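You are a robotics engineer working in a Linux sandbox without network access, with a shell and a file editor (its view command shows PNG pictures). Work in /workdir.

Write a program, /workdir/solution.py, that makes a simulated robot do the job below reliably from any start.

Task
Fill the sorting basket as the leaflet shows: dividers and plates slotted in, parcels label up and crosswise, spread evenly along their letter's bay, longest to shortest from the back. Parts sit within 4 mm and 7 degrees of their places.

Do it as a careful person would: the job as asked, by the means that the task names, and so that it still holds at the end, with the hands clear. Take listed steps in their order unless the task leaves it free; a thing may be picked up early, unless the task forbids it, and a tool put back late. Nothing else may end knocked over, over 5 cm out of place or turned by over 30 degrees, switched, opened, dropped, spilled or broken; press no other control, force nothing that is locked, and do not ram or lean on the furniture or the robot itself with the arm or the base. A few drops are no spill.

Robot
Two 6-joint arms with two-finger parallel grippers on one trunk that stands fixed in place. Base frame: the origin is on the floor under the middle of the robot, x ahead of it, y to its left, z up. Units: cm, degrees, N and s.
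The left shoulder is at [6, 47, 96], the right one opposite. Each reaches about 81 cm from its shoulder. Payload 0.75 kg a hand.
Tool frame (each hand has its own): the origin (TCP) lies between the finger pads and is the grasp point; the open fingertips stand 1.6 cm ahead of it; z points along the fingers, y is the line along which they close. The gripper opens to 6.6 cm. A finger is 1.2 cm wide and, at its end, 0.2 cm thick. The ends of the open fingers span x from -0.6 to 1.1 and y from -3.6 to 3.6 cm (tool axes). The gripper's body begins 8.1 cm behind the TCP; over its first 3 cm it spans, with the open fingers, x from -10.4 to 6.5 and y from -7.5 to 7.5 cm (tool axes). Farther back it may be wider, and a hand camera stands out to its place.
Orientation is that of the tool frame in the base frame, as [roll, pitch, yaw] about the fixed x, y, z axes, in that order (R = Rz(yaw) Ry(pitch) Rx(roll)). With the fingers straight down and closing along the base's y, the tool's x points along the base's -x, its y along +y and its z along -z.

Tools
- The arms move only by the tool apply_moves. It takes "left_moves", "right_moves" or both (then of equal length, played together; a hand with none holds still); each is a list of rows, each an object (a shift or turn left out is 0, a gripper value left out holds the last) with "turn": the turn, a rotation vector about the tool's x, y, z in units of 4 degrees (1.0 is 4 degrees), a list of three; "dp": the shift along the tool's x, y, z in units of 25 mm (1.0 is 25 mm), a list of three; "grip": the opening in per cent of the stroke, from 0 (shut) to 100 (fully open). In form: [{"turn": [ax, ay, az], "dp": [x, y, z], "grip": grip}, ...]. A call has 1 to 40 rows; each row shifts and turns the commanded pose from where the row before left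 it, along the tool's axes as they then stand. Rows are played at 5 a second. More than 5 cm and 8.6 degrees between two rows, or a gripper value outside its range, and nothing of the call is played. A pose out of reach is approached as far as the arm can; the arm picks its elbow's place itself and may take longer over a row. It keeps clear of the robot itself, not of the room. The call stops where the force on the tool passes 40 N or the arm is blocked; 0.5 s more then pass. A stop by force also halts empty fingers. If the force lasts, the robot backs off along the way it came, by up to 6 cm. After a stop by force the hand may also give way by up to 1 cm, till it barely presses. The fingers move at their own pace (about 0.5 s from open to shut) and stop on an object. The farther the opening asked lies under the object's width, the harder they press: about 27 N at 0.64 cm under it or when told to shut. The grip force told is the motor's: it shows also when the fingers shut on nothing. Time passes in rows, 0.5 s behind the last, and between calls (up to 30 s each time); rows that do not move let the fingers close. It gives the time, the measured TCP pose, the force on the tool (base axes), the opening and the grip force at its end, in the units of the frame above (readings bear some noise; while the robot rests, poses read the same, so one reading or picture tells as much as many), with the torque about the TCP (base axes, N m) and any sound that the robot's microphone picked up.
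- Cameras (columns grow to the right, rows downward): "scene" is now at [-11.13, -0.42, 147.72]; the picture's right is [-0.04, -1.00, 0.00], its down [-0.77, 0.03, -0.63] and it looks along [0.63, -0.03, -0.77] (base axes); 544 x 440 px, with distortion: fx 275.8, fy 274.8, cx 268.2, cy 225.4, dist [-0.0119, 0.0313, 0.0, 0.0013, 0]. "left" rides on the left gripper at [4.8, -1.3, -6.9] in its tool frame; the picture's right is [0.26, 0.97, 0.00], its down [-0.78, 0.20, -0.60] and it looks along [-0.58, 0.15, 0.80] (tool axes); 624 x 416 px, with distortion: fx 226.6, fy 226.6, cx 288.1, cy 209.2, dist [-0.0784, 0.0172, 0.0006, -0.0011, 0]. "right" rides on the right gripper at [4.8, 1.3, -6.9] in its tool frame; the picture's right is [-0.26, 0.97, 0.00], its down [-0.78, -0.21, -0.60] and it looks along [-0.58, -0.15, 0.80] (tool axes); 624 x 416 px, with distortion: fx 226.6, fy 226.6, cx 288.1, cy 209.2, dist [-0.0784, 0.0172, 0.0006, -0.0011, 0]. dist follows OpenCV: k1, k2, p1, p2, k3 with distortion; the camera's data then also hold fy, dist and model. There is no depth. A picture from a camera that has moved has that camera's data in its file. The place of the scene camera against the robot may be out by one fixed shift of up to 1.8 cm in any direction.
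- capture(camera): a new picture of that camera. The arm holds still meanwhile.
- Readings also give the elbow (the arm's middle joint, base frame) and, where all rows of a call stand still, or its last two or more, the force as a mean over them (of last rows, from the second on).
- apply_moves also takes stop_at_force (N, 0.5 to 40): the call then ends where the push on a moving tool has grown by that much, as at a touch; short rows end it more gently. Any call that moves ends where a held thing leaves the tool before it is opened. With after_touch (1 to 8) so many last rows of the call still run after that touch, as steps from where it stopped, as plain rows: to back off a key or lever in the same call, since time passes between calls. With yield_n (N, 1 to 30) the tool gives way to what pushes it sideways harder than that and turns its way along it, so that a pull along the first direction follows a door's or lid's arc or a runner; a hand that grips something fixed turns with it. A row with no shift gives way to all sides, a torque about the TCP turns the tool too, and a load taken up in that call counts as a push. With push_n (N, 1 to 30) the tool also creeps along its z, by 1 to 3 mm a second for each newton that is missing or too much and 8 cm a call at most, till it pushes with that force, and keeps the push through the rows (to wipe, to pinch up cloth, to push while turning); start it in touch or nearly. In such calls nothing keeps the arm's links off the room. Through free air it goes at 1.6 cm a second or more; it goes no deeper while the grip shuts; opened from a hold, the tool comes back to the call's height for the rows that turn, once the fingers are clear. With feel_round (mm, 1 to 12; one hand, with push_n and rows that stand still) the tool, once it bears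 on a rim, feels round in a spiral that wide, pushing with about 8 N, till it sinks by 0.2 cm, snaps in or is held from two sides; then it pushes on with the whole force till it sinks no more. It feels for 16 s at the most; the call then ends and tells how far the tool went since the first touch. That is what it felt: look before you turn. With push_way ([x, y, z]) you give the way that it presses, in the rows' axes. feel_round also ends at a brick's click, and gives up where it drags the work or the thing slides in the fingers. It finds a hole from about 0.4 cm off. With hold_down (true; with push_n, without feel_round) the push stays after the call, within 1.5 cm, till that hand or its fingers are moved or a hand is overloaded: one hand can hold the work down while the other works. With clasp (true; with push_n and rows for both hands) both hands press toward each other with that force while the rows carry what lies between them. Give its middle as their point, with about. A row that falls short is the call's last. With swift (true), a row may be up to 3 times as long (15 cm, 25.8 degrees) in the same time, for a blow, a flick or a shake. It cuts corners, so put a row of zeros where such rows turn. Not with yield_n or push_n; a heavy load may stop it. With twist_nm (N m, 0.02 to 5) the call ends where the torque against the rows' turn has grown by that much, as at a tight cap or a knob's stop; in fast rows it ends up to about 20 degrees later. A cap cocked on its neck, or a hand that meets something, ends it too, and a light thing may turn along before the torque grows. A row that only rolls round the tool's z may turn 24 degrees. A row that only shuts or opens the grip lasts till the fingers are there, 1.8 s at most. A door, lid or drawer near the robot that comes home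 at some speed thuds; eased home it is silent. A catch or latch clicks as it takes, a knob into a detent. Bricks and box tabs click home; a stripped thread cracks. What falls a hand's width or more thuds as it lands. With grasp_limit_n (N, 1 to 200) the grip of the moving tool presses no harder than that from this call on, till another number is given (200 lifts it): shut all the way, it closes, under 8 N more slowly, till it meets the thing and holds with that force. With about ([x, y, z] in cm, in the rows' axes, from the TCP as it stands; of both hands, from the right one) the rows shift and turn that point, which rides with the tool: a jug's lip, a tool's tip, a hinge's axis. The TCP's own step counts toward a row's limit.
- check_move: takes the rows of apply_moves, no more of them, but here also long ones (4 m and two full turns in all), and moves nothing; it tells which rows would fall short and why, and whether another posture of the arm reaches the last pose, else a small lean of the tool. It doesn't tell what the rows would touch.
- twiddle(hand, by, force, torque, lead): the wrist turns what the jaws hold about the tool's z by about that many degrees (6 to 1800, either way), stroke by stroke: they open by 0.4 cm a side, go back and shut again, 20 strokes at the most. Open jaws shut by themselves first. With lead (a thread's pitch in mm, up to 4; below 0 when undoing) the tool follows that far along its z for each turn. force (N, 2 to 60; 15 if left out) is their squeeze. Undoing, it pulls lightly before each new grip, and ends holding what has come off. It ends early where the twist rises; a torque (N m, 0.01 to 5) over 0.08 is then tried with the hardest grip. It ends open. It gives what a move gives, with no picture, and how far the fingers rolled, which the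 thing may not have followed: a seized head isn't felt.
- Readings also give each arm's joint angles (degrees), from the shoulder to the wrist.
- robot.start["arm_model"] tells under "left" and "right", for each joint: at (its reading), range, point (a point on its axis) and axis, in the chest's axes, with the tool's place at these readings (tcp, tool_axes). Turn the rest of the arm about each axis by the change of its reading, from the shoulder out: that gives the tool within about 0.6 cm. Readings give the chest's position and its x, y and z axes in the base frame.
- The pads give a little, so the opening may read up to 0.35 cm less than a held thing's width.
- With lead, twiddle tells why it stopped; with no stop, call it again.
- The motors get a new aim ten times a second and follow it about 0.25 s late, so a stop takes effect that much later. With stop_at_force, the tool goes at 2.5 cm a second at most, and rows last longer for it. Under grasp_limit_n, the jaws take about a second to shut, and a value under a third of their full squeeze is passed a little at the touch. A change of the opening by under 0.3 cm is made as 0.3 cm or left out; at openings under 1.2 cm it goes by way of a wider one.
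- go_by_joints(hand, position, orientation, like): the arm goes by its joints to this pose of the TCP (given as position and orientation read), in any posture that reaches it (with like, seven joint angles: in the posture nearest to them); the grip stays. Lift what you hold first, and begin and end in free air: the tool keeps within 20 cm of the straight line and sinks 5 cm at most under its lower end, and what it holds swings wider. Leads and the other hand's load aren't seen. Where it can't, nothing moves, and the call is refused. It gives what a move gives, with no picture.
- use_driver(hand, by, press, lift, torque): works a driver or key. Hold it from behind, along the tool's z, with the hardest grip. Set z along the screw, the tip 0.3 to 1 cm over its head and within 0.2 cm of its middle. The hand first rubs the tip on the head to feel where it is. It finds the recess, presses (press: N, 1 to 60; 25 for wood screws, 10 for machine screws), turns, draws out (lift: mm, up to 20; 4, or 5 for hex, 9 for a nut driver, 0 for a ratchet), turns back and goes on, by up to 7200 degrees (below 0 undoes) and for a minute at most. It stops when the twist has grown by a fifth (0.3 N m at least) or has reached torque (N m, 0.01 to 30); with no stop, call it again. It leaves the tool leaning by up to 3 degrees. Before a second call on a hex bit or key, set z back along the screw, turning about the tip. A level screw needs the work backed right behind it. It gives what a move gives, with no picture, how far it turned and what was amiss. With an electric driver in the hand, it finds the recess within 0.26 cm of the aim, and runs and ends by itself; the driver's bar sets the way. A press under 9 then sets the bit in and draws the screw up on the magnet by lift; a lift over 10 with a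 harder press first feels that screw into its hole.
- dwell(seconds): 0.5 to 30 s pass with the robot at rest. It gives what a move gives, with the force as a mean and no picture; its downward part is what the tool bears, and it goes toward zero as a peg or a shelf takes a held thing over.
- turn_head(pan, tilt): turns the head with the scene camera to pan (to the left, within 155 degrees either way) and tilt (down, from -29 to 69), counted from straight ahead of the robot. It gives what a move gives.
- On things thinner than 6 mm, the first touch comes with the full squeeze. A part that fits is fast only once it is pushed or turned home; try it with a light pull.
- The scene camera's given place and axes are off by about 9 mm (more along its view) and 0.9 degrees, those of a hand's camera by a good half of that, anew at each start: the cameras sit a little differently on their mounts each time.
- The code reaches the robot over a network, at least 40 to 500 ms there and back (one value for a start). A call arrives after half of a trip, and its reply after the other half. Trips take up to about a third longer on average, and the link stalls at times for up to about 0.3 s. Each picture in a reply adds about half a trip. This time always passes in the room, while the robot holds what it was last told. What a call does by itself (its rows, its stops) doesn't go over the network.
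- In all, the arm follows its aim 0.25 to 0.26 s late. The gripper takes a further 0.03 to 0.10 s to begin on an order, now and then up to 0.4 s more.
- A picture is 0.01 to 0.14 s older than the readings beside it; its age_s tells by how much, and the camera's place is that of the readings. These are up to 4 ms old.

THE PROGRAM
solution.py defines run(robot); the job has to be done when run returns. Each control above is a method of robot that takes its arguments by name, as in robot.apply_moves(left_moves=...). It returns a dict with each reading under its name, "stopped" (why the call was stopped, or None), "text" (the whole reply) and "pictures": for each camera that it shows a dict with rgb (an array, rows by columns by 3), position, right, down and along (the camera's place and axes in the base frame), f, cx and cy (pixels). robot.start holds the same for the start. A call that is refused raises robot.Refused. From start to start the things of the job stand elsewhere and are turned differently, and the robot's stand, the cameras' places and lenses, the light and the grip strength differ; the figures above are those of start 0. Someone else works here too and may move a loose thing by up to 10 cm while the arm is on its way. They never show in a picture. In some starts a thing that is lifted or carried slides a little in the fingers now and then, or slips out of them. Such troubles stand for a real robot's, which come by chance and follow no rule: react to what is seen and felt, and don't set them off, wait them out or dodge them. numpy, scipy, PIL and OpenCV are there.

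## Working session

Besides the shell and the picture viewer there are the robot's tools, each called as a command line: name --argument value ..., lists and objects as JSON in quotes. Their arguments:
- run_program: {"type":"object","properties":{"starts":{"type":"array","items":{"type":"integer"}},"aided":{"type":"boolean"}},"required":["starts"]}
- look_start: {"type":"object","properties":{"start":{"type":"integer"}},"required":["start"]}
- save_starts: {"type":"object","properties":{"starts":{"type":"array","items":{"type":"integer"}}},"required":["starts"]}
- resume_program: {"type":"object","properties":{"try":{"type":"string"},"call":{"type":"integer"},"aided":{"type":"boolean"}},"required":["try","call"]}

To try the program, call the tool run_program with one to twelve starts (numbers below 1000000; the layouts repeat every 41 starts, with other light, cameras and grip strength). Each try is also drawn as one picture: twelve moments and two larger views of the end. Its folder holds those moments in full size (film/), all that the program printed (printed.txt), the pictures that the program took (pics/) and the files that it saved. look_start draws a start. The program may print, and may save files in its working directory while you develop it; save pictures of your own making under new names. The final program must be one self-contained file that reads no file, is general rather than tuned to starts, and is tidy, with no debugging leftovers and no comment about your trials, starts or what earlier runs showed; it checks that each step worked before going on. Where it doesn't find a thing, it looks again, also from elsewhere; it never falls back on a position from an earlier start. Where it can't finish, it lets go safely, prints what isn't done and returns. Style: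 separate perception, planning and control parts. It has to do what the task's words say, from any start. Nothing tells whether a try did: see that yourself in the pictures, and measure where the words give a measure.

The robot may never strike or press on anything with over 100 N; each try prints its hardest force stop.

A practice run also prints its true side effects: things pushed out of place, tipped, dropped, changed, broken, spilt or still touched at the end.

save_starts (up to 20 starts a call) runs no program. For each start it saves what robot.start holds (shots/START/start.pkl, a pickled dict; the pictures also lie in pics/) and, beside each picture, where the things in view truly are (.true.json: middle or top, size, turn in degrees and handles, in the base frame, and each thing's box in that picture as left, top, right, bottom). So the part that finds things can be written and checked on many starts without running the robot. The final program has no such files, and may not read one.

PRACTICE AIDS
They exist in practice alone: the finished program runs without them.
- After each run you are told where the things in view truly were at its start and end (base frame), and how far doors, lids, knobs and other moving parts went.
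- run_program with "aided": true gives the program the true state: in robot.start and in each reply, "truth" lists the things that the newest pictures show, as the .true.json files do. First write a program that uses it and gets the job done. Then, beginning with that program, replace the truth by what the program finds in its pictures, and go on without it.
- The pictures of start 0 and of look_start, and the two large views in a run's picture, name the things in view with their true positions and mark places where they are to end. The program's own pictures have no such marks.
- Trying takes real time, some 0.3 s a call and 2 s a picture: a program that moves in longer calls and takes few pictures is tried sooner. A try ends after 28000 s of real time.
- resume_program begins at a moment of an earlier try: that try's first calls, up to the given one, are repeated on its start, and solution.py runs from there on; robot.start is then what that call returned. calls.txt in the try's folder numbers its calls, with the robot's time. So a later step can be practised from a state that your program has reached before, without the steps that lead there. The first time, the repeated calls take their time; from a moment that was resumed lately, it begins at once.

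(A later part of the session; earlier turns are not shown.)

```bash
cd /workdir && cat src/44_parts.py src/50_routes.py
```

```text
# ======================================================================================================================
# Perception: finding parts by their labels and by their shapes
# ======================================================================================================================

ON_LEVEL = (0.6, 0.6, 0.03, 0.3, 0.3, 10.0)  # the doubt about a part that rests on a known level
IN_A_SLOT = (0.2, 0.2, 0.03, 0.3, 0.3, 1.0)
AT_A_SLANT = (0.6, 0.6, 0.15, 10.0, 10.0, 10.0)
LABEL_MATCH = 0.86  # the least score of a label that is recognised


@dataclass(eq=False)
class Zone:
    """Views of what lies round a centre."""
    views: list
    centre: np.ndarray
    radius: float

    def has(self, pose, margin=0.0):
        return np.linalg.norm(pose[:2, 3] - self.centre[:2]) < self.radius + margin


def sheet(half, cell):
    """The points of a level picture that is centred on the origin."""
    x, y = np.meshgrid(*[np.arange(-round(size / cell), round(size / cell) + 1) * cell for size in half])
    return np.dstack([x, y, np.zeros_like(x)])


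def scan(picture, cell, template, yaws, noise, most):
    """Where a turned template best correlates with a level picture, as scores with poses in the picture's frame."""
    middle, found = (np.array(picture.shape[::-1]) - 1) / 2, []
    kernel = (template - template.mean()) / template.std() / template.size
    for yaw in yaws:
        turned = cv2.warpAffine(picture, cv2.getRotationMatrix2D(tuple(middle), float(yaw), 1), picture.shape[::-1])
        spread = cv2.blur(turned ** 2, template.shape[::-1]) - cv2.blur(turned, template.shape[::-1]) ** 2
        scores = cv2.filter2D(turned, -1, kernel) / np.sqrt(spread.clip(0) + noise ** 2)
        peaks = np.argwhere((scores == cv2.dilate(scores, np.ones((7, 7)))) & (scores > 0.25))
        peaks = peaks[(abs(peaks[:, ::-1] - middle) <= middle - np.array(template.shape[::-1]) // 2).all(axis=1)]
        for peak in peaks[np.argsort(-scores[tuple(peaks.T)])[:most]]:
            found.append((scores[tuple(peak)], yaw, (peak[::-1] - middle) * cell))
    best = []
    for score, yaw, place in sorted(found, key=lambda item: -item[0]):
        pose = turn("z", yaw) @ shift(*place)
        if all(np.linalg.norm((pose - kept)[:3, 3]) > 2.0 for _, kept in best):
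            best.append((score, pose))
            if len(best) == most:
                break
    return best


@functools.cache
def label_pattern(parcel, blur, cell):
    """Points on the top of a parcel in and round its label, and how bright they look through a blur."""
    half, fine = label_half(parcel), 0.02
    on_paper = apply(turn("z", -parcel.label_skew), sheet(half + 1.5, fine))
    canvas = (abs(on_paper[..., :2]) <= half).all(axis=-1).astype(np.float32)
    middle, scale = (np.array(canvas.shape[::-1]) - 1) / 2, parcel.letter_height / fine
    strokes = [np.round(np.array(stroke) * scale + middle).astype(np.int32) for stroke in LETTERS[parcel.letter]]
    cv2.polylines(canvas, strokes, False, 0, round(0.11 * scale))
    points = sheet(half + [0.55, 0.2], cell)
    values = sample(cv2.GaussianBlur(canvas, (0, 0), blur / fine), points[..., :2] / fine + middle)
    return points + [0, 0, parcel.size[2] / 2], values


@functools.lru_cache(maxsize=200)
def paleness(view, sigma):
    """Brightness in which paper stands out from all that is coloured."""
    return cv2.GaussianBlur(np.sqrt(view.rgb.min(axis=-1).astype(np.float32)), (0, 0), sigma)


def pixel_size(view, pose):
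    return np.linalg.norm(pose[:3, 3] - view.pose[:3, 3]) / view.focal[0]


def spot_labels(view, parcel, pose, radius, yaws, most=1):
    """Scores and poses of the parcel, shifted and turned in the plane of its label, at which its label seems to be."""
    cell = 0.18
    points, values = label_pattern(parcel, 0.16, cell)
    pixels = view.project(apply(pose, sheet([radius + 3.6] * 2, cell) + [0, 0, parcel.size[2] / 2]))
    picture = sample(paleness(view, round(max(0.12 / pixel_size(view, pose), 0.5), 1)), pixels)
    return [(score, pose @ at) for score, at in scan(picture, cell, values, yaws, 0.3, most)]


def detail(pictures, seen, sigma=5.0):
    """What is left of a stack of pictures without shade and gloss, at the pixels that are seen."""
    def nearby(values):
        return ndimage.gaussian_filter(values * seen, (0, sigma, sigma), mode="constant", truncate=2.5)

    share = nearby(np.ones_like(pictures[:1])) + 1e-6
    fine = pictures - nearby(pictures) / share
    energy = nearby(fine ** 2) / share
    fine = (fine / np.sqrt(energy + 0.3 * energy[:, seen].mean(axis=1)[:, None, None] + 1e-6))[:, seen]
    return (fine - fine.mean(axis=1, keepdims=True)) / (fine.std(axis=1, keepdims=True) + 1e-6)


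def fit_label(view, parcel, pose, doubt, frame=np.eye(4)):
    """Moves a parcel until its label matches the view."""
    size, fit = pixel_size(view, pose), Fit(pose, 0.0, 0.0)

    def misfit(poses, blur):
        points, values = label_pattern(parcel, round(float(np.hypot(blur, size)), 2), 0.1)
        pixels = view.project(apply(poses[:, None], points))
        seen = sample(view.free, pixels[0]) > 0.99
        fit.score, fit.seen = 0.0, seen.mean()
        if fit.seen < 0.4:
            return np.zeros((len(poses), 0)), np.zeros(0)
        found, values = detail(sample(paleness(view, round(blur / size, 1)), pixels), seen), detail(values[None], seen)
        fit.score = np.mean(found[0] * values[0])
        return (found - values) / 0.6, np.full(seen.sum(), 0.1)

    fit.pose = refine(misfit, pose, doubt, frame, (0.2, 0.2, 0.14, 0.14, 0.1, 0.1, 0.1))[0]
    return fit


@functools.lru_cache(maxsize=30)
def tints(view):
    """How green, how warm and how bright each pixel is. The first two do not change with shade."""
    red, green, blue = cv2.split(np.log(smoothed(view, 1.2) + 4))
    return np.dstack([green - (red + blue) / 2, red - blue, (red + green + blue) / 3])


def board_tint(views, world):
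    """The tint of the bare board beside the basket."""
    x, y = grid(np.arange(-16, 17), np.r_[-42:-23, 24:43])
    values = []
    for view in views:
        pixels = view.project(apply(world.board, np.column_stack([x, y, np.zeros(len(x))])))
        columns, rows = np.round(pixels[sample(view.free, pixels) > 0.99]).astype(int).T
        values.append(tints(view)[rows, columns])
    values = np.vstack(values)
    tint = np.median(values, axis=0)
    for _ in range(3):
        tint = np.median(values[(abs(values - tint) < [0.025, 0.06, 1.0]).all(axis=1)], axis=0)
    return tint


def ramp(values, zero, one):
    return np.clip((values - zero) / (one - zero), 0, 1)


def likeness(view, part):
    """About 1 where a pixel has the part's colour, and 0 elsewhere."""
    green, warm, bright = cv2.split(tints(view) - view.board_tint)
    if part.kind == "plate":
        colour = {"A": ramp(warm, -0.13, -0.37), "B": ramp(green - 0.4 * warm.clip(0), 0.06, 0.22),
                  "C": ramp(warm, 0.6, 0.95) * ramp(green, 0.0, 0.15)}[part.letter]
        return cv2.morphologyEx(colour, cv2.MORPH_CLOSE, np.ones((7, 7)))
    grey = ramp(warm, 0.36, 0.2) * ramp(warm, -0.35, -0.2) * ramp(green, -0.22, -0.12)
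    not_board = ramp(green - 0.15 * warm.clip(0) + 0.02 * bright.clip(-0.8, 0), -0.006, -0.034)
    return grey * (np.maximum(not_board, ramp(bright, 0.3, 0.55)) if part.kind == "divider" else not_board)


def spot_shapes(zone, part, lie, world, most):
    """Poses in a zone at which something of the part's colour has its footprint, for one way in which it may lie."""
    cell, extent, middle = 0.3, abs(lie[:3, :3]) @ part.size, shift(*zone.centre[:2])
    places = apply(middle, sheet([zone.radius + extent[:2].max() / 2 + 1] * 2, cell))
    places[..., 2] = world.ground(places)
    heights = (0.5 * extent[2], 0.82 * extent[2]) if is_upright(part, lie) else (0.35 * extent[2], extent[2] - 0.1)
    levels = places + np.multiply.outer(heights, [[[0, 0, 1]]])
    filled, looks = 0.0, 0.05
    for view in zone.views:
        pixels, rays = view.project(levels), levels[1] - view.pose[:3, 3]
        backed = world.on_table(levels[1] - heights[1] * rays / rays[..., 2:].clip(max=-1.0))
        weight = backed * sample(view.free, pixels).min(axis=0) * (25 / np.linalg.norm(rays, axis=-1)) ** 4
        filled, looks = filled + weight * sample(likeness(view, part), pixels).min(axis=0), looks + weight
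    footprint = (abs(sheet(extent[:2] / 2 + 1.2, cell)[..., :2]) < extent[:2] / 2 + 0.05).all(axis=-1)
    picture, template = (cv2.GaussianBlur(np.float32(each), (0, 0), 1.0)
                         for each in (filled / looks * world.on_table(places), footprint))
    spots = scan(picture, cell, template, np.arange(0, 180, min(12, 60 / extent[0])), 0.06, most)
    poses = [middle @ pose for score, pose in spots if score > 0.45]
    return [shift(z=world.ground(pose[:3, 3]) + extent[2] / 2) @ pose @ lie for pose in poses]


def fit_shape(views, part, pose, relief, doubt=ON_LEVEL):
    """Moves a part at rest until its outline matches the views in which most of it shows."""
    foot = pose[2, 3] - abs(pose[2, :3]) @ part.size / 2
    slotted = is_upright(part, pose)
    level = foot + (2.1 if slotted else 0.7)
    outline = apply(pose, box_edges(-part.size / 2, part.size / 2, 1.0))
    shows = [sample(view.free, view.project(outline)).mean() / pixel_size(view, pose) for view in views]
    views = [views[k].down_to(level, relief) for k in np.argsort(shows)[::-1][:3] if shows[k] >= 0.5 * max(shows)]
    evidences = [likeness(view, part) for view in views]
    if part.kind == "divider":  # its outline tells nothing where it merges with its neighbour or with the wall
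        views = [view.without(cv2.erode(each, np.ones((11, 11))) > 0.5) for view, each in zip(views, evidences)]
    return fit_outline(views, evidences, shape_of(part), pose, doubt, reaches=(0.9, 0.6, 0.45, 0.45, 0.45),
                       count=120 if part.kind == "divider" else 60, lowest=level if slotted else 0.0)


def fit_level_label(view, parcel, pose, doubt=ON_LEVEL, loose=AT_A_SLANT, frame=np.eye(4)):
    """Fits a label within the doubt, unless the looser doubt lets it tilt and so explains it clearly better."""
    level = fit_label(view, parcel, pose, doubt, frame)
    if not 0.35 < level.score < 0.93:
        return level
    tilted = fit_label(view, parcel, level.pose, loose, frame)
    return tilted if tilted.score > level.score + 0.035 else level


def find_labelled(zone, parcels, world):
    """The poses of those parcels whose labels show in a zone. Level ones are picked out first."""
    spots, found = [], {}
    for parcel, view in itertools.product(parcels, zone.views):
        level = shift(*zone.centre[:2], BOARD_TOP + parcel.size[2] / 2)
        for score, pose in spot_labels(view, parcel, level, zone.radius, range(0, 360, 15), most=3):
            ray = pose[:3, 3] - view.pose[:3, 3]
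            pose = shift(*(ray / ray[2] * (world.ground(pose[:3, 3]) - BOARD_TOP))) @ pose
            if score > 0.68 and world.on_table(pose[:3, 3]) and world.is_free(pose[:3, 3], without=parcels):
                spots += [(parcel, view, each) for each in pose @ FLIPS[:2]]

    def is_open(parcel, view, pose):
        labels = [view.project(apply(at, [(0, 0, each.size[2] / 2)]))[0] for each, at in [(parcel, pose), *found.items()]]
        return parcel not in found and all(np.hypot(*(labels[0] - taken)) * pixel_size(view, pose) > 2.0
                                           for taken in labels[1:])

    for doubt, least in ((ON_LEVEL, LABEL_MATCH + 0.03), (AT_A_SLANT, LABEL_MATCH)):
        fits = [(parcel, view, fit_label(view, parcel, pose, doubt)) for parcel, view, pose in spots
                if is_open(parcel, view, pose)]
        options = [(fit.score - 0.1 * (1 - fit.seen) - 0.3 * pixel_size(view, fit.pose), parcel, view, fit.pose)
                   for parcel, view, fit in fits if fit.score > least and fit.seen > 0.6]
        for _, parcel, view, pose in sorted(options, key=lambda option: -option[0]):
            if is_open(parcel, view, pose):
                found[parcel] = pose
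    return found


def shape_options(zone, parts, world):
    """Where in a zone these parts may lie, judged by their outlines: each as a merit, a part and a pose."""
    relief, options = Relief(world), []
    bare = Zone([view.down_to(BASKET_FLOOR + 0.6, relief) for view in zone.views], zone.centre, zone.radius)
    for part in parts:
        is_parcel = part.kind == "parcel"
        lies = [turn("x", 180), turn("x", 90), turn("y", 90)] if is_parcel else [np.eye(4), turn("x", 90)]
        for rank, lie in enumerate(lies):
            for pose in spot_shapes(bare, part, lie, world, most=5 if part.kind == "divider" else 3):
                fit = fit_shape(zone.views, part, pose, relief)
                if fit.score > (0.4 if is_parcel else 0.5) and fit.seen > 0.4 and world.is_free(fit.pose[:3, 3]):
                    options.append((fit.score + 0.2 * fit.seen - 0.1 * min(rank, 1), part, fit.pose))
    return options


def find_parts(zones, parts, world):
    """Enters those of the parts that show in the zones in the world: by their labels, then by their outlines."""
    for zone in zones:
        nearby = [parcel for parcel in PARCELS if (zone.has(world.poses[parcel], 5.0) if parcel in world.poses
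                                                   else parcel in parts)]
        world.poses.update(find_labelled(zone, nearby, world))
    for kind in (PLATES, DIVIDERS, PARCELS):
        options = {}
        while missing := [part for part in kind if part in parts and part not in world.poses]:
            options.update({zone: shape_options(zone, missing, world) for zone in zones if zone not in options})
            ranked = [(*option, zone) for zone in zones for option in options[zone] if option[1] in missing]
            if not ranked:
                break
            _, part, pose, zone = max(ranked, key=lambda option: option[0])
            world.poses[part] = pose if part.kind == "parcel" else turned_like(pose, world.target(part))
            del options[zone]


def refit_resting(view, part, world):
    """The pose of a part that lies about where it is expected, or None if the view does not show it there."""
    pose = world.poses[part]
    if part.kind != "parcel" or pose[2, 2] < 0.7:
        fit = fit_shape([view], part, pose, Relief(world, without=part), IN_A_SLOT if is_upright(part, pose) else ON_LEVEL)
        return fit.pose if fit.score > 0.4 and fit.seen > 0.15 else None
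    view = view.down_to(pose[2, 3] + part.size[2] / 2, Relief(world, without=part))
    for start in [pose] + [spot for _, spot in spot_labels(view, part, pose, 1.5, range(-20, 21, 10))]:
        fit = fit_level_label(view, part, start)
        if fit.score > LABEL_MATCH and fit.seen > 0.55:
            return fit.pose
    return None


def refit_held_plate(view, plate, pose, tool, opening, lowest):
    """The pose of a plate that the other hand holds, or None. It swings about the line between the fingers."""
    view, pad = view.past_fingers(tool, opening, margin=2), tool @ shift(*PAD)
    wobble = 3.0 if opening > 1 else 1.0  # a plate that is held by its edges may also stand askew
    evidence, shape = likeness(view, plate), apply(inverse(pad) @ pose, shape_of(plate))
    fits = [fit_outline([view], [evidence], shape, pad @ turn("y", swing), (0.2, 0.2, 0.2, wobble, 6.0, wobble),
                        (0.7, 0.5, 0.4, 0.3, 0.3, 0.3), tool, count=80, lowest=lowest) for swing in (0, 12, -12)]
    best = max(fits, key=lambda fit: fit.score - 0.05 * difference(fit.pose, pad)[0]
               - 0.005 * difference(fit.pose, pad)[1])
    return best.pose @ inverse(pad) @ pose if best.score > 0.7 and best.seen > 0.3 else None


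def refit_held_parcel(view, part, pose, tool):
    """The pose of a held parcel that may have slid in the fingers, or None if the view does not tell."""
    doubt, loose = (0.5, 0.25, 0.5, 0.3, 0.3, 1.0), (0.5, 0.25, 0.5, 1.0, 10.0, 1.0)
    if np.allclose(view.tool, tool):
        view = view.unmasked()
    facing, best = [each for each in pose @ FLIPS if faces(each, view)], Fit(None, LABEL_MATCH, 1.0)
    for sunk in (None, 0.0, 0.8, 1.6):
        starts = facing if sunk is None else [
            spot for each in facing
            for _, spot in spot_labels(view, part, each @ shift(z=-sunk), 1.5, range(-20, 21, 10))]
        for fit in (fit_level_label(view, part, start, doubt, loose, tool) for start in starts):
            fit.score += 0.005 * fit.pose[:3, 0] @ pose[:3, 0]
            if fit.seen > 0.55 and fit.score > best.score:
                best = fit
        if best.score > LABEL_MATCH + 0.04:
            break
    return best.pose


def faces(pose, view):
    """Whether the top of a part is turned toward a camera."""
    return pose[:3, 2] @ unit((view.pose - pose)[:3, 3]) > 0.35
# ======================================================================================================================
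# Planning: obstacles, routes and viewpoints
# ======================================================================================================================

class Obstacles(Relief):
    """Tells how far points are from touching anything. It knows the greatest height within each of its margins."""

    MARGINS = np.array([0.0, 0.25, 0.5, 0.75, 1.0, 1.5, 2.25, 3.0], np.float32)
    GROUND_GRACE = 0.4  # the hand may come this much nearer to the ground than to other things

    def __init__(self, world, without=None):
        super().__init__(world, without, world.stands, self.GROUND_GRACE)
        self.heights = np.stack([self._widened(margin) for margin in self.MARGINS], axis=-1)
        self.airborne = []  # functions that give the distance of points from something in the air

    def _widened(self, margin):
        steps = np.arange(-margin, margin + 0.01, self.CELL)
        return cv2.dilate(self.heights, (np.hypot(*np.meshgrid(steps, steps)) < margin + 0.05).astype(np.uint8))

    def clearance(self, points):
        """The least clearance of each set of points."""
        gaps = points[..., 2:].astype(np.float32) - self.at(points)
        least = np.minimum(gaps.min(axis=-2), self.MARGINS).max(axis=-1)
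        return np.min([least] + [distance(points).min(axis=-1) for distance in self.airborne], axis=0)


def plan_route(obstacles, hand, start, goal, points, margin=2.9):
    """Joint angles that take these points of the tool frame from the start to the goal, over all obstacles."""
    ends = obstacles.clearance(apply(tool_pose(hand, np.array([start, goal])), points))
    best, best_lack = None, np.inf
    raisings = [np.array([0, -by, bend * by, 0, -(bend - 1) * by, 0]) for by in (5, 10, 17, 26) for bend in (0, 0.6)]
    choices = itertools.product([np.zeros(6)] + raisings, repeat=2)
    for first, last in sorted(choices, key=lambda pair: -pair[0][1] - pair[1][1]):
        corners = np.array([start, *np.clip([start + first, goal + last], JOINT_LOW - 4, JOINT_HIGH + 4), goal])
        along = np.r_[0, np.cumsum(np.linalg.norm(np.diff(corners, axis=0) * JOINT_LEVER, axis=1) + 1e-6)]
        stations = np.linspace(0, along[-1], int(along[-1] / 1.2) + 2)
        path = np.column_stack([np.interp(stations, along, column) for column in corners.T])
        wanted = np.minimum(ends[0] + 0.25 * (stations - 2).clip(0), ends[1] + 0.25 * (stations[::-1] - 2).clip(0))
        clearance = obstacles.clearance(apply(tool_pose(hand, path), points))
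        lack = (np.minimum(wanted, margin) - clearance).max() + 10 * (clearance.min() < min(0.2, *ends))
        if lack < best_lack:
            best, best_lack = corners[1:], lack
        if lack < 0.3:
            break
    if best_lack > 2.0:
        raise Trouble(f"no free route for the {hand} arm")
    return best


@dataclass
class Viewpoints:
    joints: np.ndarray
    tilt: np.ndarray
    distance: np.ndarray
    sight: np.ndarray  # the direction from the camera to what it looks at


def find_viewpoints(obstacles, hand, mount, target, distances, points, lowest=0.0):
    """Postures from which the hand's camera has a free look at a target, past its own fingers."""
    tilt, azimuth, roll, distance = grid((0, 13, 26, 39, 52), range(0, 360, 30), range(0, 360, 30), distances)
    sights = shift(*target) @ turn("z", azimuth) @ turn("y", 180 - tilt) @ turn("z", roll) @ shift(z=-distance)
    tools = sights @ inverse(shift(*mount[:3, 3]) @ turn("y", -14) @ turn("x", -5 * SIDE[hand]))
    joints = solve_joints(hand, tools)
    usable = np.nonzero((joint_room(joints) > 4) & ((tilt > 0) | (azimuth == 0)))[0]
    room = apply(tools[usable], points)
    rays = target - np.linspace(2.5, 20, 24)[:, None] * sights[usable, None, :3, 2]
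    usable = usable[(obstacles.clearance(room) > 2.2) & (room[..., 2].min(axis=1, initial=np.inf) > lowest)
                    & (obstacles.clearance(rays) > 0.2)]
    return Viewpoints(joints[usable], tilt[usable], distance[usable], sights[usable, :3, 2])


def travel(joints, start):
    return np.linalg.norm((joints - start) * JOINT_LEVER, axis=-1)
```

```bash
cd /workdir && cat src/52_grips.py
```

```text
# ======================================================================================================================
# Planning: grips, handovers and the way of a part to its place
# ======================================================================================================================

LEAST_CLEARANCE = 0.24


@dataclass
class Grips:
    """Ways to hold a part: the tool's poses in the part's frame, and what each costs."""
    poses: np.ndarray
    widths: np.ndarray
    costs: np.ndarray

    @staticmethod
    def only(pose, width):
        return Grips(pose[None], np.array([width]), np.zeros(1))

    def __getitem__(self, index):
        return Grips(self.poses[index], self.widths[index], self.costs[index])

    def charged(self, costs):
        return Grips(self.poses, self.widths, self.costs + costs)

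    def possible(self, most=None):
        """The numbers of the cheapest grips that can be used."""
        return np.argsort(self.costs)[:np.isfinite(self.costs).sum()][:most]


@functools.cache
def grips_of(part):
    """All the grips that hold a part by two opposite faces."""
    length, width, height = part.size
    if part.kind == "parcel":
        along = [x for x in (0, 0.7, -0.7, 1.4, -1.4, 2.1, -2.1) if abs(x) < length / 2 - 0.8]
        levels = [z for z in (0, 0.4, -0.4) if abs(z) < height / 2 - 0.45]
        spots = [(1, (x, 0, z), 0.35 * abs(x) + 0.3 * abs(z)) for x in along for z in levels]
        spots += [(2, (x, 0, 0), 1.0 + 0.35 * abs(x)) for x in along]
        spots += [(0, (0, 0, z), 0.5 + 0.3 * abs(z)) for z in levels if length < FULL_OPENING - 1]
    elif part.kind == "divider":
        spots = [(1, (x, 0, 1.9), 0.03 * x * x) for x in (0, 2, -2, 4, -4, 6, -6, 8, -8)]
    else:
        spots = [(1, (0, 0, 1.3), 0.0)] + [(1, (x, 0, z), 1.5) for x in (-1.0, 1.0) for z in (1.7, 0.7, 0.0)]
        spots += [(0, (0, 0, z), 1.5) for z in (1.5, 0.3)] + [(0, (0, y, -0.6), 12.0) for y in (-0.6, 0.6)]
    closing = {0: turn("z", 90), 1: np.eye(4), 2: turn("x", 90)}
    angle, roll = grid(range(0, 360, 10), (0, 180))
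    turns = turn("y", angle) @ turn("z", roll) @ shift(*-PAD)
    grips = Grips(np.concatenate([shift(*spot) @ closing[axis] @ turns for axis, spot, _ in spots]),
                  np.repeat([part.size[axis] for axis, _, _ in spots], len(turns)),
                  np.repeat([cost for _, _, cost in spots], len(turns)))
    body = apply(grips.poses, np.vstack(list(BODY_POINTS.values())))
    return grips[box_distance(body, -part.size / 2, part.size / 2).min(axis=1) > 0.8]


def held_points(part, grip, inset=0.0):
    """Points on the edges of a held part, in the tool frame."""
    return apply(inverse(grip), box_edges(inset - part.size / 2, part.size / 2 - inset, 0.9))


@dataclass
class Reach:
    """How a hand takes a part from a resting pose, or leaves it there."""
    hand: str
    pose: np.ndarray
    grip: np.ndarray
    width: float
    tool: np.ndarray
    opening: float
    lift: float


def way_up(tool, lift, load=None):
    """Tool poses that lead up from a grip and a little toward the robot. Fingers without a load first draw back."""
    rise = np.linspace(0, lift, 7)[:, None]
    straight = {"parcel": 2.0, "plate": 4.0, "divider": 8.0}[load.kind] if load else 3.0
    back = np.minimum(rise, 0.0 if load else 3.0)
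    poses = np.repeat(tool[..., None, :, :], len(rise), axis=-3)
    poses[..., :3, 3] += (rise - back) * [0, 0, 1] - back * poses[..., :3, 2] - (rise - straight).clip(0) * [0.17, 0, 0]
    return poses


class Access:
    """The cheapest way for a hand to use each grip for leaving a part at one resting pose.

    Where the hand has no room to stand square to a parcel, it tips about the parcel's length.
    """

    TIPS, TIP_COST = (0, 7, -7, 13, -13, 19, -19, 25, -25, 30, -30), 0.12
    GAPS = ((1.0, 0.0), (0.45, 0.8))  # between the open fingers and the part, each with its cost
    LEEWAY = 0.0  # how near the parcel itself may come to other things beyond the usual

    def __init__(self, obstacles, hand, part, pose, grips):
        self.obstacles, self.hand, self.part, self.pose, self.grips = obstacles, hand, part, pose, grips
        self.height = abs(pose[2, :3]) @ part.size
        ring = pose[:3, 3] + np.column_stack(grid((-4, 0, 4), (-4, 0, 4), (0,)))
        top = obstacles.at(np.vstack([ring, apply(pose, box_corners(part.size / 2))]))[:, -1].max()
        self.lift = np.clip(top + 2.0 - (pose[2, 3] - self.height / 2), 6.0, 13.0)
        self.costs = np.full(len(grips.costs), np.inf)
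        self.tools, self.openings = pose @ grips.poses, grips.widths.copy()
        usable = (abs(self.tools[:, 2, 1]) < 0.35) & (self.tools[:, 2, 2] < -0.25) & np.isfinite(grips.costs)
        tips = self.TIPS if part.kind == "parcel" else (0,)
        for tip, (gap, gap_cost) in itertools.product(tips, self.GAPS):
            least = self.TIP_COST * abs(tip) + gap_cost
            self._improve(np.nonzero(usable & (self.costs > least + 0.3))[0], tip, gap, least)

    def _tipped(self, index, tip, rise):
        """The tools, raised and then tipped about the part's middle."""
        tools = self.pose @ self.grips.poses[index]
        middle = shift(*self.pose[:3, 3]) @ turn("z", np.degrees(np.arctan2(tools[:, 1, 1], tools[:, 0, 1])))
        return middle @ turn("y", tip) @ shift(z=rise) @ inverse(middle) @ tools

    def _tools(self, index, tip):
        """A tipped parcel is set on its edge. It sinks back between the opening fingers, and so stays in the middle."""
        sine, cosine = abs(np.sin(np.radians(tip))), np.cos(np.radians(tip))
        rise = (self.grips.widths[index] / 2 - 0.35) * sine - (self.height / 2 - 0.35) * (1 - cosine)
        return self._tipped(index, tip, rise / cosine)

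    def _other_ways(self, index, tools, openings):
        """The tool poses, and the points that ride along, of the ways on which the hand holds the part."""
        way = way_up(tools, self.lift, self.part)
        ways = [(way, gripper_points(self.hand, self.grips.widths[index]))]
        if self.part.kind == "parcel":
            ways.append((way[:, 1:], held_points(self.part, self.grips.poses[index], self.LEEWAY)))
        return ways

    def _improve(self, index, tip, gap, least):
        tools, widths = self._tools(index, tip), self.grips.widths[index]
        openings = np.minimum(widths + 2 * gap + self.height * abs(np.sin(np.radians(tip))) / 2, FULL_OPENING)
        empty = way_up(tools, self.lift)
        joints = solve_joints(self.hand, np.concatenate([empty, way_up(tools, self.lift, self.part)], axis=1))
        lean = np.degrees(np.arccos(np.clip(-(self.pose @ self.grips.poses[index])[:, 2, 2], -1, 1)))
        costs = least + 0.02 * lean + joint_cost(joints)
        good = np.nonzero(costs < self.costs[index])[0]
        good = good[self.obstacles.clearance(apply(tools[good], gripper_points(self.hand, openings[good])))
                    > LEAST_CLEARANCE]
        if not len(good):
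            return
        ways = [(empty[good], gripper_points(self.hand, openings[good])),
                *self._other_ways(index[good], tools[good], openings[good])]
        clearance = np.hstack([self.obstacles.clearance(apply(way, points[:, None])) for way, points in ways]).min(1)
        costs[good] += np.where(clearance > LEAST_CLEARANCE, 5.0 * (1.0 - clearance).clip(0) ** 2, np.inf)
        good = good[costs[good] < self.costs[index[good]]]
        self.costs[index[good]], self.tools[index[good]] = costs[good], tools[good]
        self.openings[index[good]] = openings[good]

    def charged(self):
        return self.grips.charged(self.costs)

    def reach(self, number):
        return Reach(self.hand, self.pose, self.grips.poses[number], self.grips.widths[number], self.tools[number],
                     self.openings[number], self.lift)


class PickAccess(Access):
    """The ways for a hand to take a part up. A parcel may lie against other things."""

    TIPS, TIP_COST, LEEWAY = (0, 7, -7), 0.6, 0.6
    RISE = 0.0  # how far over their grip tipped fingers take hold, if the parcel is high enough

    def _tools(self, index, tip):
        """A parcel stays level between tipped fingers, so both must reach its sides. Else there is no tool pose."""
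        tools, widths = self._tipped(index, tip, 0.0), self.grips.widths[index]
        if not tip:
            return tools
        ends = tools @ shift(PAD[0], np.outer((1, -1), widths / 2), FINGERTIP)
        heights = ends[..., 2, 3] - (self.pose[2, 3] - self.height / 2)
        rise = np.minimum(self.height - 0.62 - heights.max(axis=0), self.RISE)
        rise[heights.min(axis=0) + rise < 0.3] = np.nan
        return self._tipped(index, tip, rise / np.cos(np.radians(tip)))


class DragAccess(PickAccess):
    """The ways for a hand to take hold of a parcel, drag it to a target near by, and leave it there."""

    TIPS, TIP_COST, RISE = (0, 7, -7, 10, -10, 13, -13, 16, -16, 19, -19, 25, -25), 0.2, 0.4
    GAPS = Access.GAPS + ((0.15, 3.5),)

    def __init__(self, obstacles, hand, part, pose, target):
        self.drag = blend(pose, target, 1.0, 12.0) @ inverse(pose)
        grips = grips_of(part)
        super().__init__(obstacles, hand, part, pose, grips[abs(grips.poses[:, 2, 1]) < 0.5])

    def _other_ways(self, index, tools, openings):
        way, widths = self.drag @ tools[:, None], self.grips.widths[index]
        load = held_points(self.part, inverse(self.pose) @ tools, self.LEEWAY)
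        return [(way, np.concatenate([gripper_points(self.hand, widths), load], axis=1)),
                (way_up(way[:, -1], self.lift), gripper_points(self.hand, openings))]


def joint_cost(joints):
    """What it costs to go through these postures: more near the ends of the ranges, and infinite beyond them."""
    room = joint_room(joints).min(axis=-1)
    smooth = np.nan_to_num(abs(np.diff(joints, axis=-2)).max(axis=(-1, -2))) < 60
    return np.where((room > 0) & smooth, 1.5 * (1 - room / 14).clip(0) ** 2, np.inf)


@dataclass
class Handover:
    """How the other hand takes a held part over in the air."""
    hand: str  # the hand that takes it
    pose: np.ndarray  # of the part
    grip: np.ndarray
    width: float


HANDOVER_GAP, HANDOVER_BACK = 0.7, 7.0


def hands_apart(giver, given, taken):
    """How far apart two hands stay while one closes in on a part and the other lets go of it."""
    distance = np.inf
    for hand, mine, theirs in ((giver, given, taken), (other(giver), taken, given)):
        points = gripper_points(other(hand), np.minimum(theirs.widths + HANDOVER_GAP, FULL_OPENING))[:, ::2]
        for back in (0.0, 2.5):
            near = apply(inverse(mine.poses) @ theirs.poses @ shift(z=-back), points)
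            widths = mine.widths[:, None]
            distance = np.minimum(distance, gripper_distance(hand, near, widths, widths + 2 * HANDOVER_GAP).min(axis=1))
    return distance


def meeting_pose(obstacles, world, part, giver, given, taken):
    """A pose of the part over the basket at which both hands reach their grips, with its cost."""
    x, y, z, yaw, pitch, roll = grid((-7, 0), (-6, 0, 6), (101, 107), range(0, 360, 30), (-60, -30, 0, 30, 60),
                                     range(0, 360, 30))
    poses = shift(min(world.basket[0, 3], 44) + x, y, z) @ turn("z", yaw) @ turn("y", pitch) @ turn("x", roll)
    tools = {giver: poses @ given, other(giver): poses @ taken}
    ways = {hand: tools[hand][:, None] @ shift(z=[0, -HANDOVER_BACK]) for hand in HANDS}
    joints = {hand: solve_joints(hand, ways[hand]) for hand in HANDS}
    costs = 0.04 * (z - 101) + 0.01 * abs(y) + sum(joint_cost(joints[hand]) for hand in HANDS)
    for hand in HANDS:
        costs = costs + 0.004 * np.nan_to_num(abs(joints[hand][:, 0, [3, 5]]).sum(axis=1))
        costs[tools[hand][:, 1, 2] * SIDE[hand] > -0.35] = np.inf
    for best in np.argsort(costs)[:min(np.isfinite(costs).sum(), 60)]:
        points = [apply(ways[hand][best], gripper_points(hand, FULL_OPENING)).reshape(-1, 3) for hand in HANDS]
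        if obstacles.clearance(np.vstack(points + [apply(poses[best], box_corners(part.size / 2))])) > 2.9:
            return poses[best], costs[best]
    return None, np.inf


@dataclass(order=True)
class Plan:
    cost: float = np.inf
    number: int = 0  # of the grip that it begins with
    step: object = field(default=None, compare=False)  # what to do next with the part in the hand


class Planner:
    """Finds how a part gets to its place: at once, through the other hand, or by way of a rest and a new grip."""

    HANDOVER_COST, REST_COST = 5.0, 6.0

    def __init__(self, world, part, target):
        self.world, self.part, self.target = world, part, target
        self.obstacles = Obstacles(world, without=part)
        self.grips = grips_of(part)
        self.arrival = functools.cache(lambda hand: self._access(hand, target, self.grips))

    def _access(self, hand, pose, grips):
        return Access(self.obstacles, hand, self.part, pose, grips)

    def _picks(self, hand, pose, grips):
        return PickAccess(self.obstacles, hand, self.part, pose, grips)

    def _leave(self, hand, held, pose, extra=0.0):
        access = self._access(hand, pose, held)
        costs = access.charged().costs + extra
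        best = np.argmin(costs)
        return Plan(costs[best], best, access.reach(best))

    def _pass(self, hand, held, wanted, extra=0.0):
        """The best handover from one of the held grips to one of the wanted ones."""
        first, second = grid(held.possible(250), wanted.possible(250))
        given, taken = held.poses[first], wanted.poses[second]
        apart = np.linalg.norm(apply(given, [PAD]) - apply(taken, [PAD]), axis=-1)[:, 0]
        crossed = abs((given[:, :3, 1] * taken[:, :3, 1]).sum(axis=1)) < 0.5
        wrists = np.linalg.norm(apply(given, [(0, 0, -10)]) - apply(taken, [(0, 0, -10)]), axis=-1)[:, 0]
        costs = np.where((crossed | (apart > 1.6)) & (wrists > 14), held.costs[first] + wanted.costs[second], np.inf)
        order = np.argsort(costs)[:np.isfinite(costs).sum()][:4000]
        plan, tried = Plan(), 0
        for batch in np.array_split(order, len(order) // 300 + 1):
            if not len(batch) or costs[batch[0]] + self.HANDOVER_COST + extra + 1.0 > plan.cost:
                break
            room = hands_apart(hand, held[first[batch]], wanted[second[batch]])
            totals = np.where(room > 0.45, costs[batch] + 4.0 * (1.3 - room).clip(0) ** 2, np.inf)
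            for k in np.argsort(totals)[:min(np.isfinite(totals).sum(), 3)]:
                total, pair = totals[k] + self.HANDOVER_COST + extra, batch[k]
                if total + 1.0 < plan.cost and tried < 12:
                    tried += 1
                    pose, cost = meeting_pose(self.obstacles, self.world, self.part, hand, given[pair], taken[pair])
                    if total + cost < plan.cost:
                        step = Handover(other(hand), pose, taken[pair], wanted.widths[second[pair]])
                        plan = Plan(total + cost, first[pair], step)
        return plan

    def _rests(self, hands, lie=np.eye(4)):
        """Free places for the part that these hands may well reach, the roomiest and handiest first."""
        world, part = self.world, self.part
        if part.kind != "parcel":
            slots = [world.target(each) for each in PARTS if each.kind == part.kind and each is not part]
            return list(filter(world.is_vacant, slots))
        half = abs(lie[:3, :3]) @ part.size / 2
        frames = [world.basket @ shift(x, y) for x in (-4, 0, 4) for y in BAY_Y.values()]
        frames += [world.board @ shift(x, y) for x in range(-12, 13, 3) for y in range(-39, 40, 3) if abs(y) > 25]
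        poses = (np.array(frames)[:, None] @ flat_pose(0, 0, half[2], np.arange(0, 360, 90))).reshape(-1, 4, 4)
        outline = box_edges(-half - [0.2, 1.5, 0], half + [0.2, 1.5, 0], 0.6)
        points = apply(poses, outline[outline[:, 2] < 0.01 - half[2]])
        room = ((self.obstacles.at(points) < points[..., 2:] + 0.1).all(axis=1) * Obstacles.MARGINS).max(axis=1)
        spans = np.array([np.linalg.norm(poses[:, :3, 3] - SHOULDER[hand], axis=1) for hand in hands])
        costs = (0.004 * (spans - 45) ** 2).sum(axis=0) - 0.5 * room
        usable = (room > 0) & (spans.max(axis=0) < 72) & (np.linalg.norm((poses - self.target)[:, :3, 3], axis=1) > 1)
        return list(poses[usable][np.argsort(costs[usable])] @ lie)

    def _relays(self, putter, most):
        """Rests from which a hand can bring the part straight to its place, each with what that costs."""
        for finisher in HANDS:
            arrival = self.arrival(finisher).charged()
            grips = arrival[arrival.possible(60)]
            onward = ((pose, self._picks(finisher, pose, grips).charged().costs.min())
                      for pose in (self._rests({putter, finisher})[:80] if len(grips.costs) else ()))
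            yield from itertools.islice((relay for relay in onward if np.isfinite(relay[1])), most)

    def _at_once(self, hand, held):
        return self._leave(hand, held, self.target)

    def _by_pass(self, hand, held):
        return self._pass(hand, held, self.arrival(other(hand)).charged())

    def _by_rest(self, hand, held):
        numbers = held.possible(150)
        plan = min((self._leave(hand, held[numbers], pose, self.REST_COST + onward)
                    for pose, onward in self._relays(hand, 16)), default=Plan())
        return Plan(plan.cost, numbers[plan.number], plan.step)

    def _by_pass_and_rest(self, hand, held):
        plan, putter = Plan(), other(hand)
        for pose, onward in self._relays(putter, 6):
            if self.REST_COST + onward + self.HANDOVER_COST + 3.0 < plan.cost:
                wanted = self._access(putter, pose, self.grips).charged()
                plan = min(plan, self._pass(hand, held, wanted, self.REST_COST + onward))
        return plan

    def _by_rest_and_more(self, hand, held):
        plan = Plan()
        for pose in self._rests({hand})[:4]:
            option = self._leave(hand, held, pose, self.REST_COST)
            if option.cost < plan.cost:
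                holds = {each: self._picks(each, pose, self.grips).charged() for each in HANDS}
                plan = min(plan, Plan(option.cost + self._best(holds, 3)[1].cost, option.number, option.step))
        return plan

    def _best(self, holds, depth=5):
        """The best of the hands that can hold the part, with its plan. A longer way is tried only if it may pay."""
        ways = ((0.0, self._at_once), (10.0, self._by_pass), (18.0, self._by_rest), (26.0, self._by_pass_and_rest),
                (60.0, self._by_rest_and_more))
        best_hand, best = None, Plan()
        for (worth_it, way), (hand, held) in itertools.product(ways[:depth], holds.items()):
            if len(held.possible()) and best.cost > worth_it + held.costs.min():
                plan = way(hand, held)
                if plan.cost < best.cost:
                    best_hand, best = hand, plan
        return best_hand, best

    def drag_from(self, pose):
        """How to drag a parcel that lies near its place, or None."""
        if self.part.kind != "parcel" or pose[2, 2] < 0.99 or not alike(pose, self.target, 3.5, 40.0):
            return None
        accesses = [DragAccess(self.obstacles, hand, self.part, pose, self.target) for hand in HANDS]
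        best = min(accesses, key=lambda access: access.charged().costs.min())
        return next(map(best.reach, best.charged().possible(1)), None)

    def from_rest(self, pose):
        """How to take the part up, and what its whole way costs; that is infinite if there is no way."""
        picks = {hand: self._picks(hand, pose, self.grips) for hand in HANDS}
        hand, plan = self._best({hand: access.charged() for hand, access in picks.items()})
        return hand and picks[hand].reach(plan.number), plan.cost

    def from_hand(self, hand, grip, width):
        """What to do with the part that a hand holds: a Reach, a Handover, or None if there is no way."""
        return self._best({hand: Grips.only(grip, width)})[1].step

    def set_down(self, hand, grip, width, origin):
        """Any way to be rid of the held part: back to its origin, or to a free place, on any of its faces."""
        lies = [turn("x", angle) for angle in (0, 180, 90, -90)] if self.part.kind == "parcel" else [np.eye(4)]
        for pose in [origin] + [pose for lie in lies for pose in self._rests({hand}, lie)[:24]]:
            plan = self._leave(hand, Grips.only(grip, width), pose)
            if np.isfinite(plan.cost):
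                return plan.step
        raise Trouble(f"no place to set the {self.part.name} down")
```

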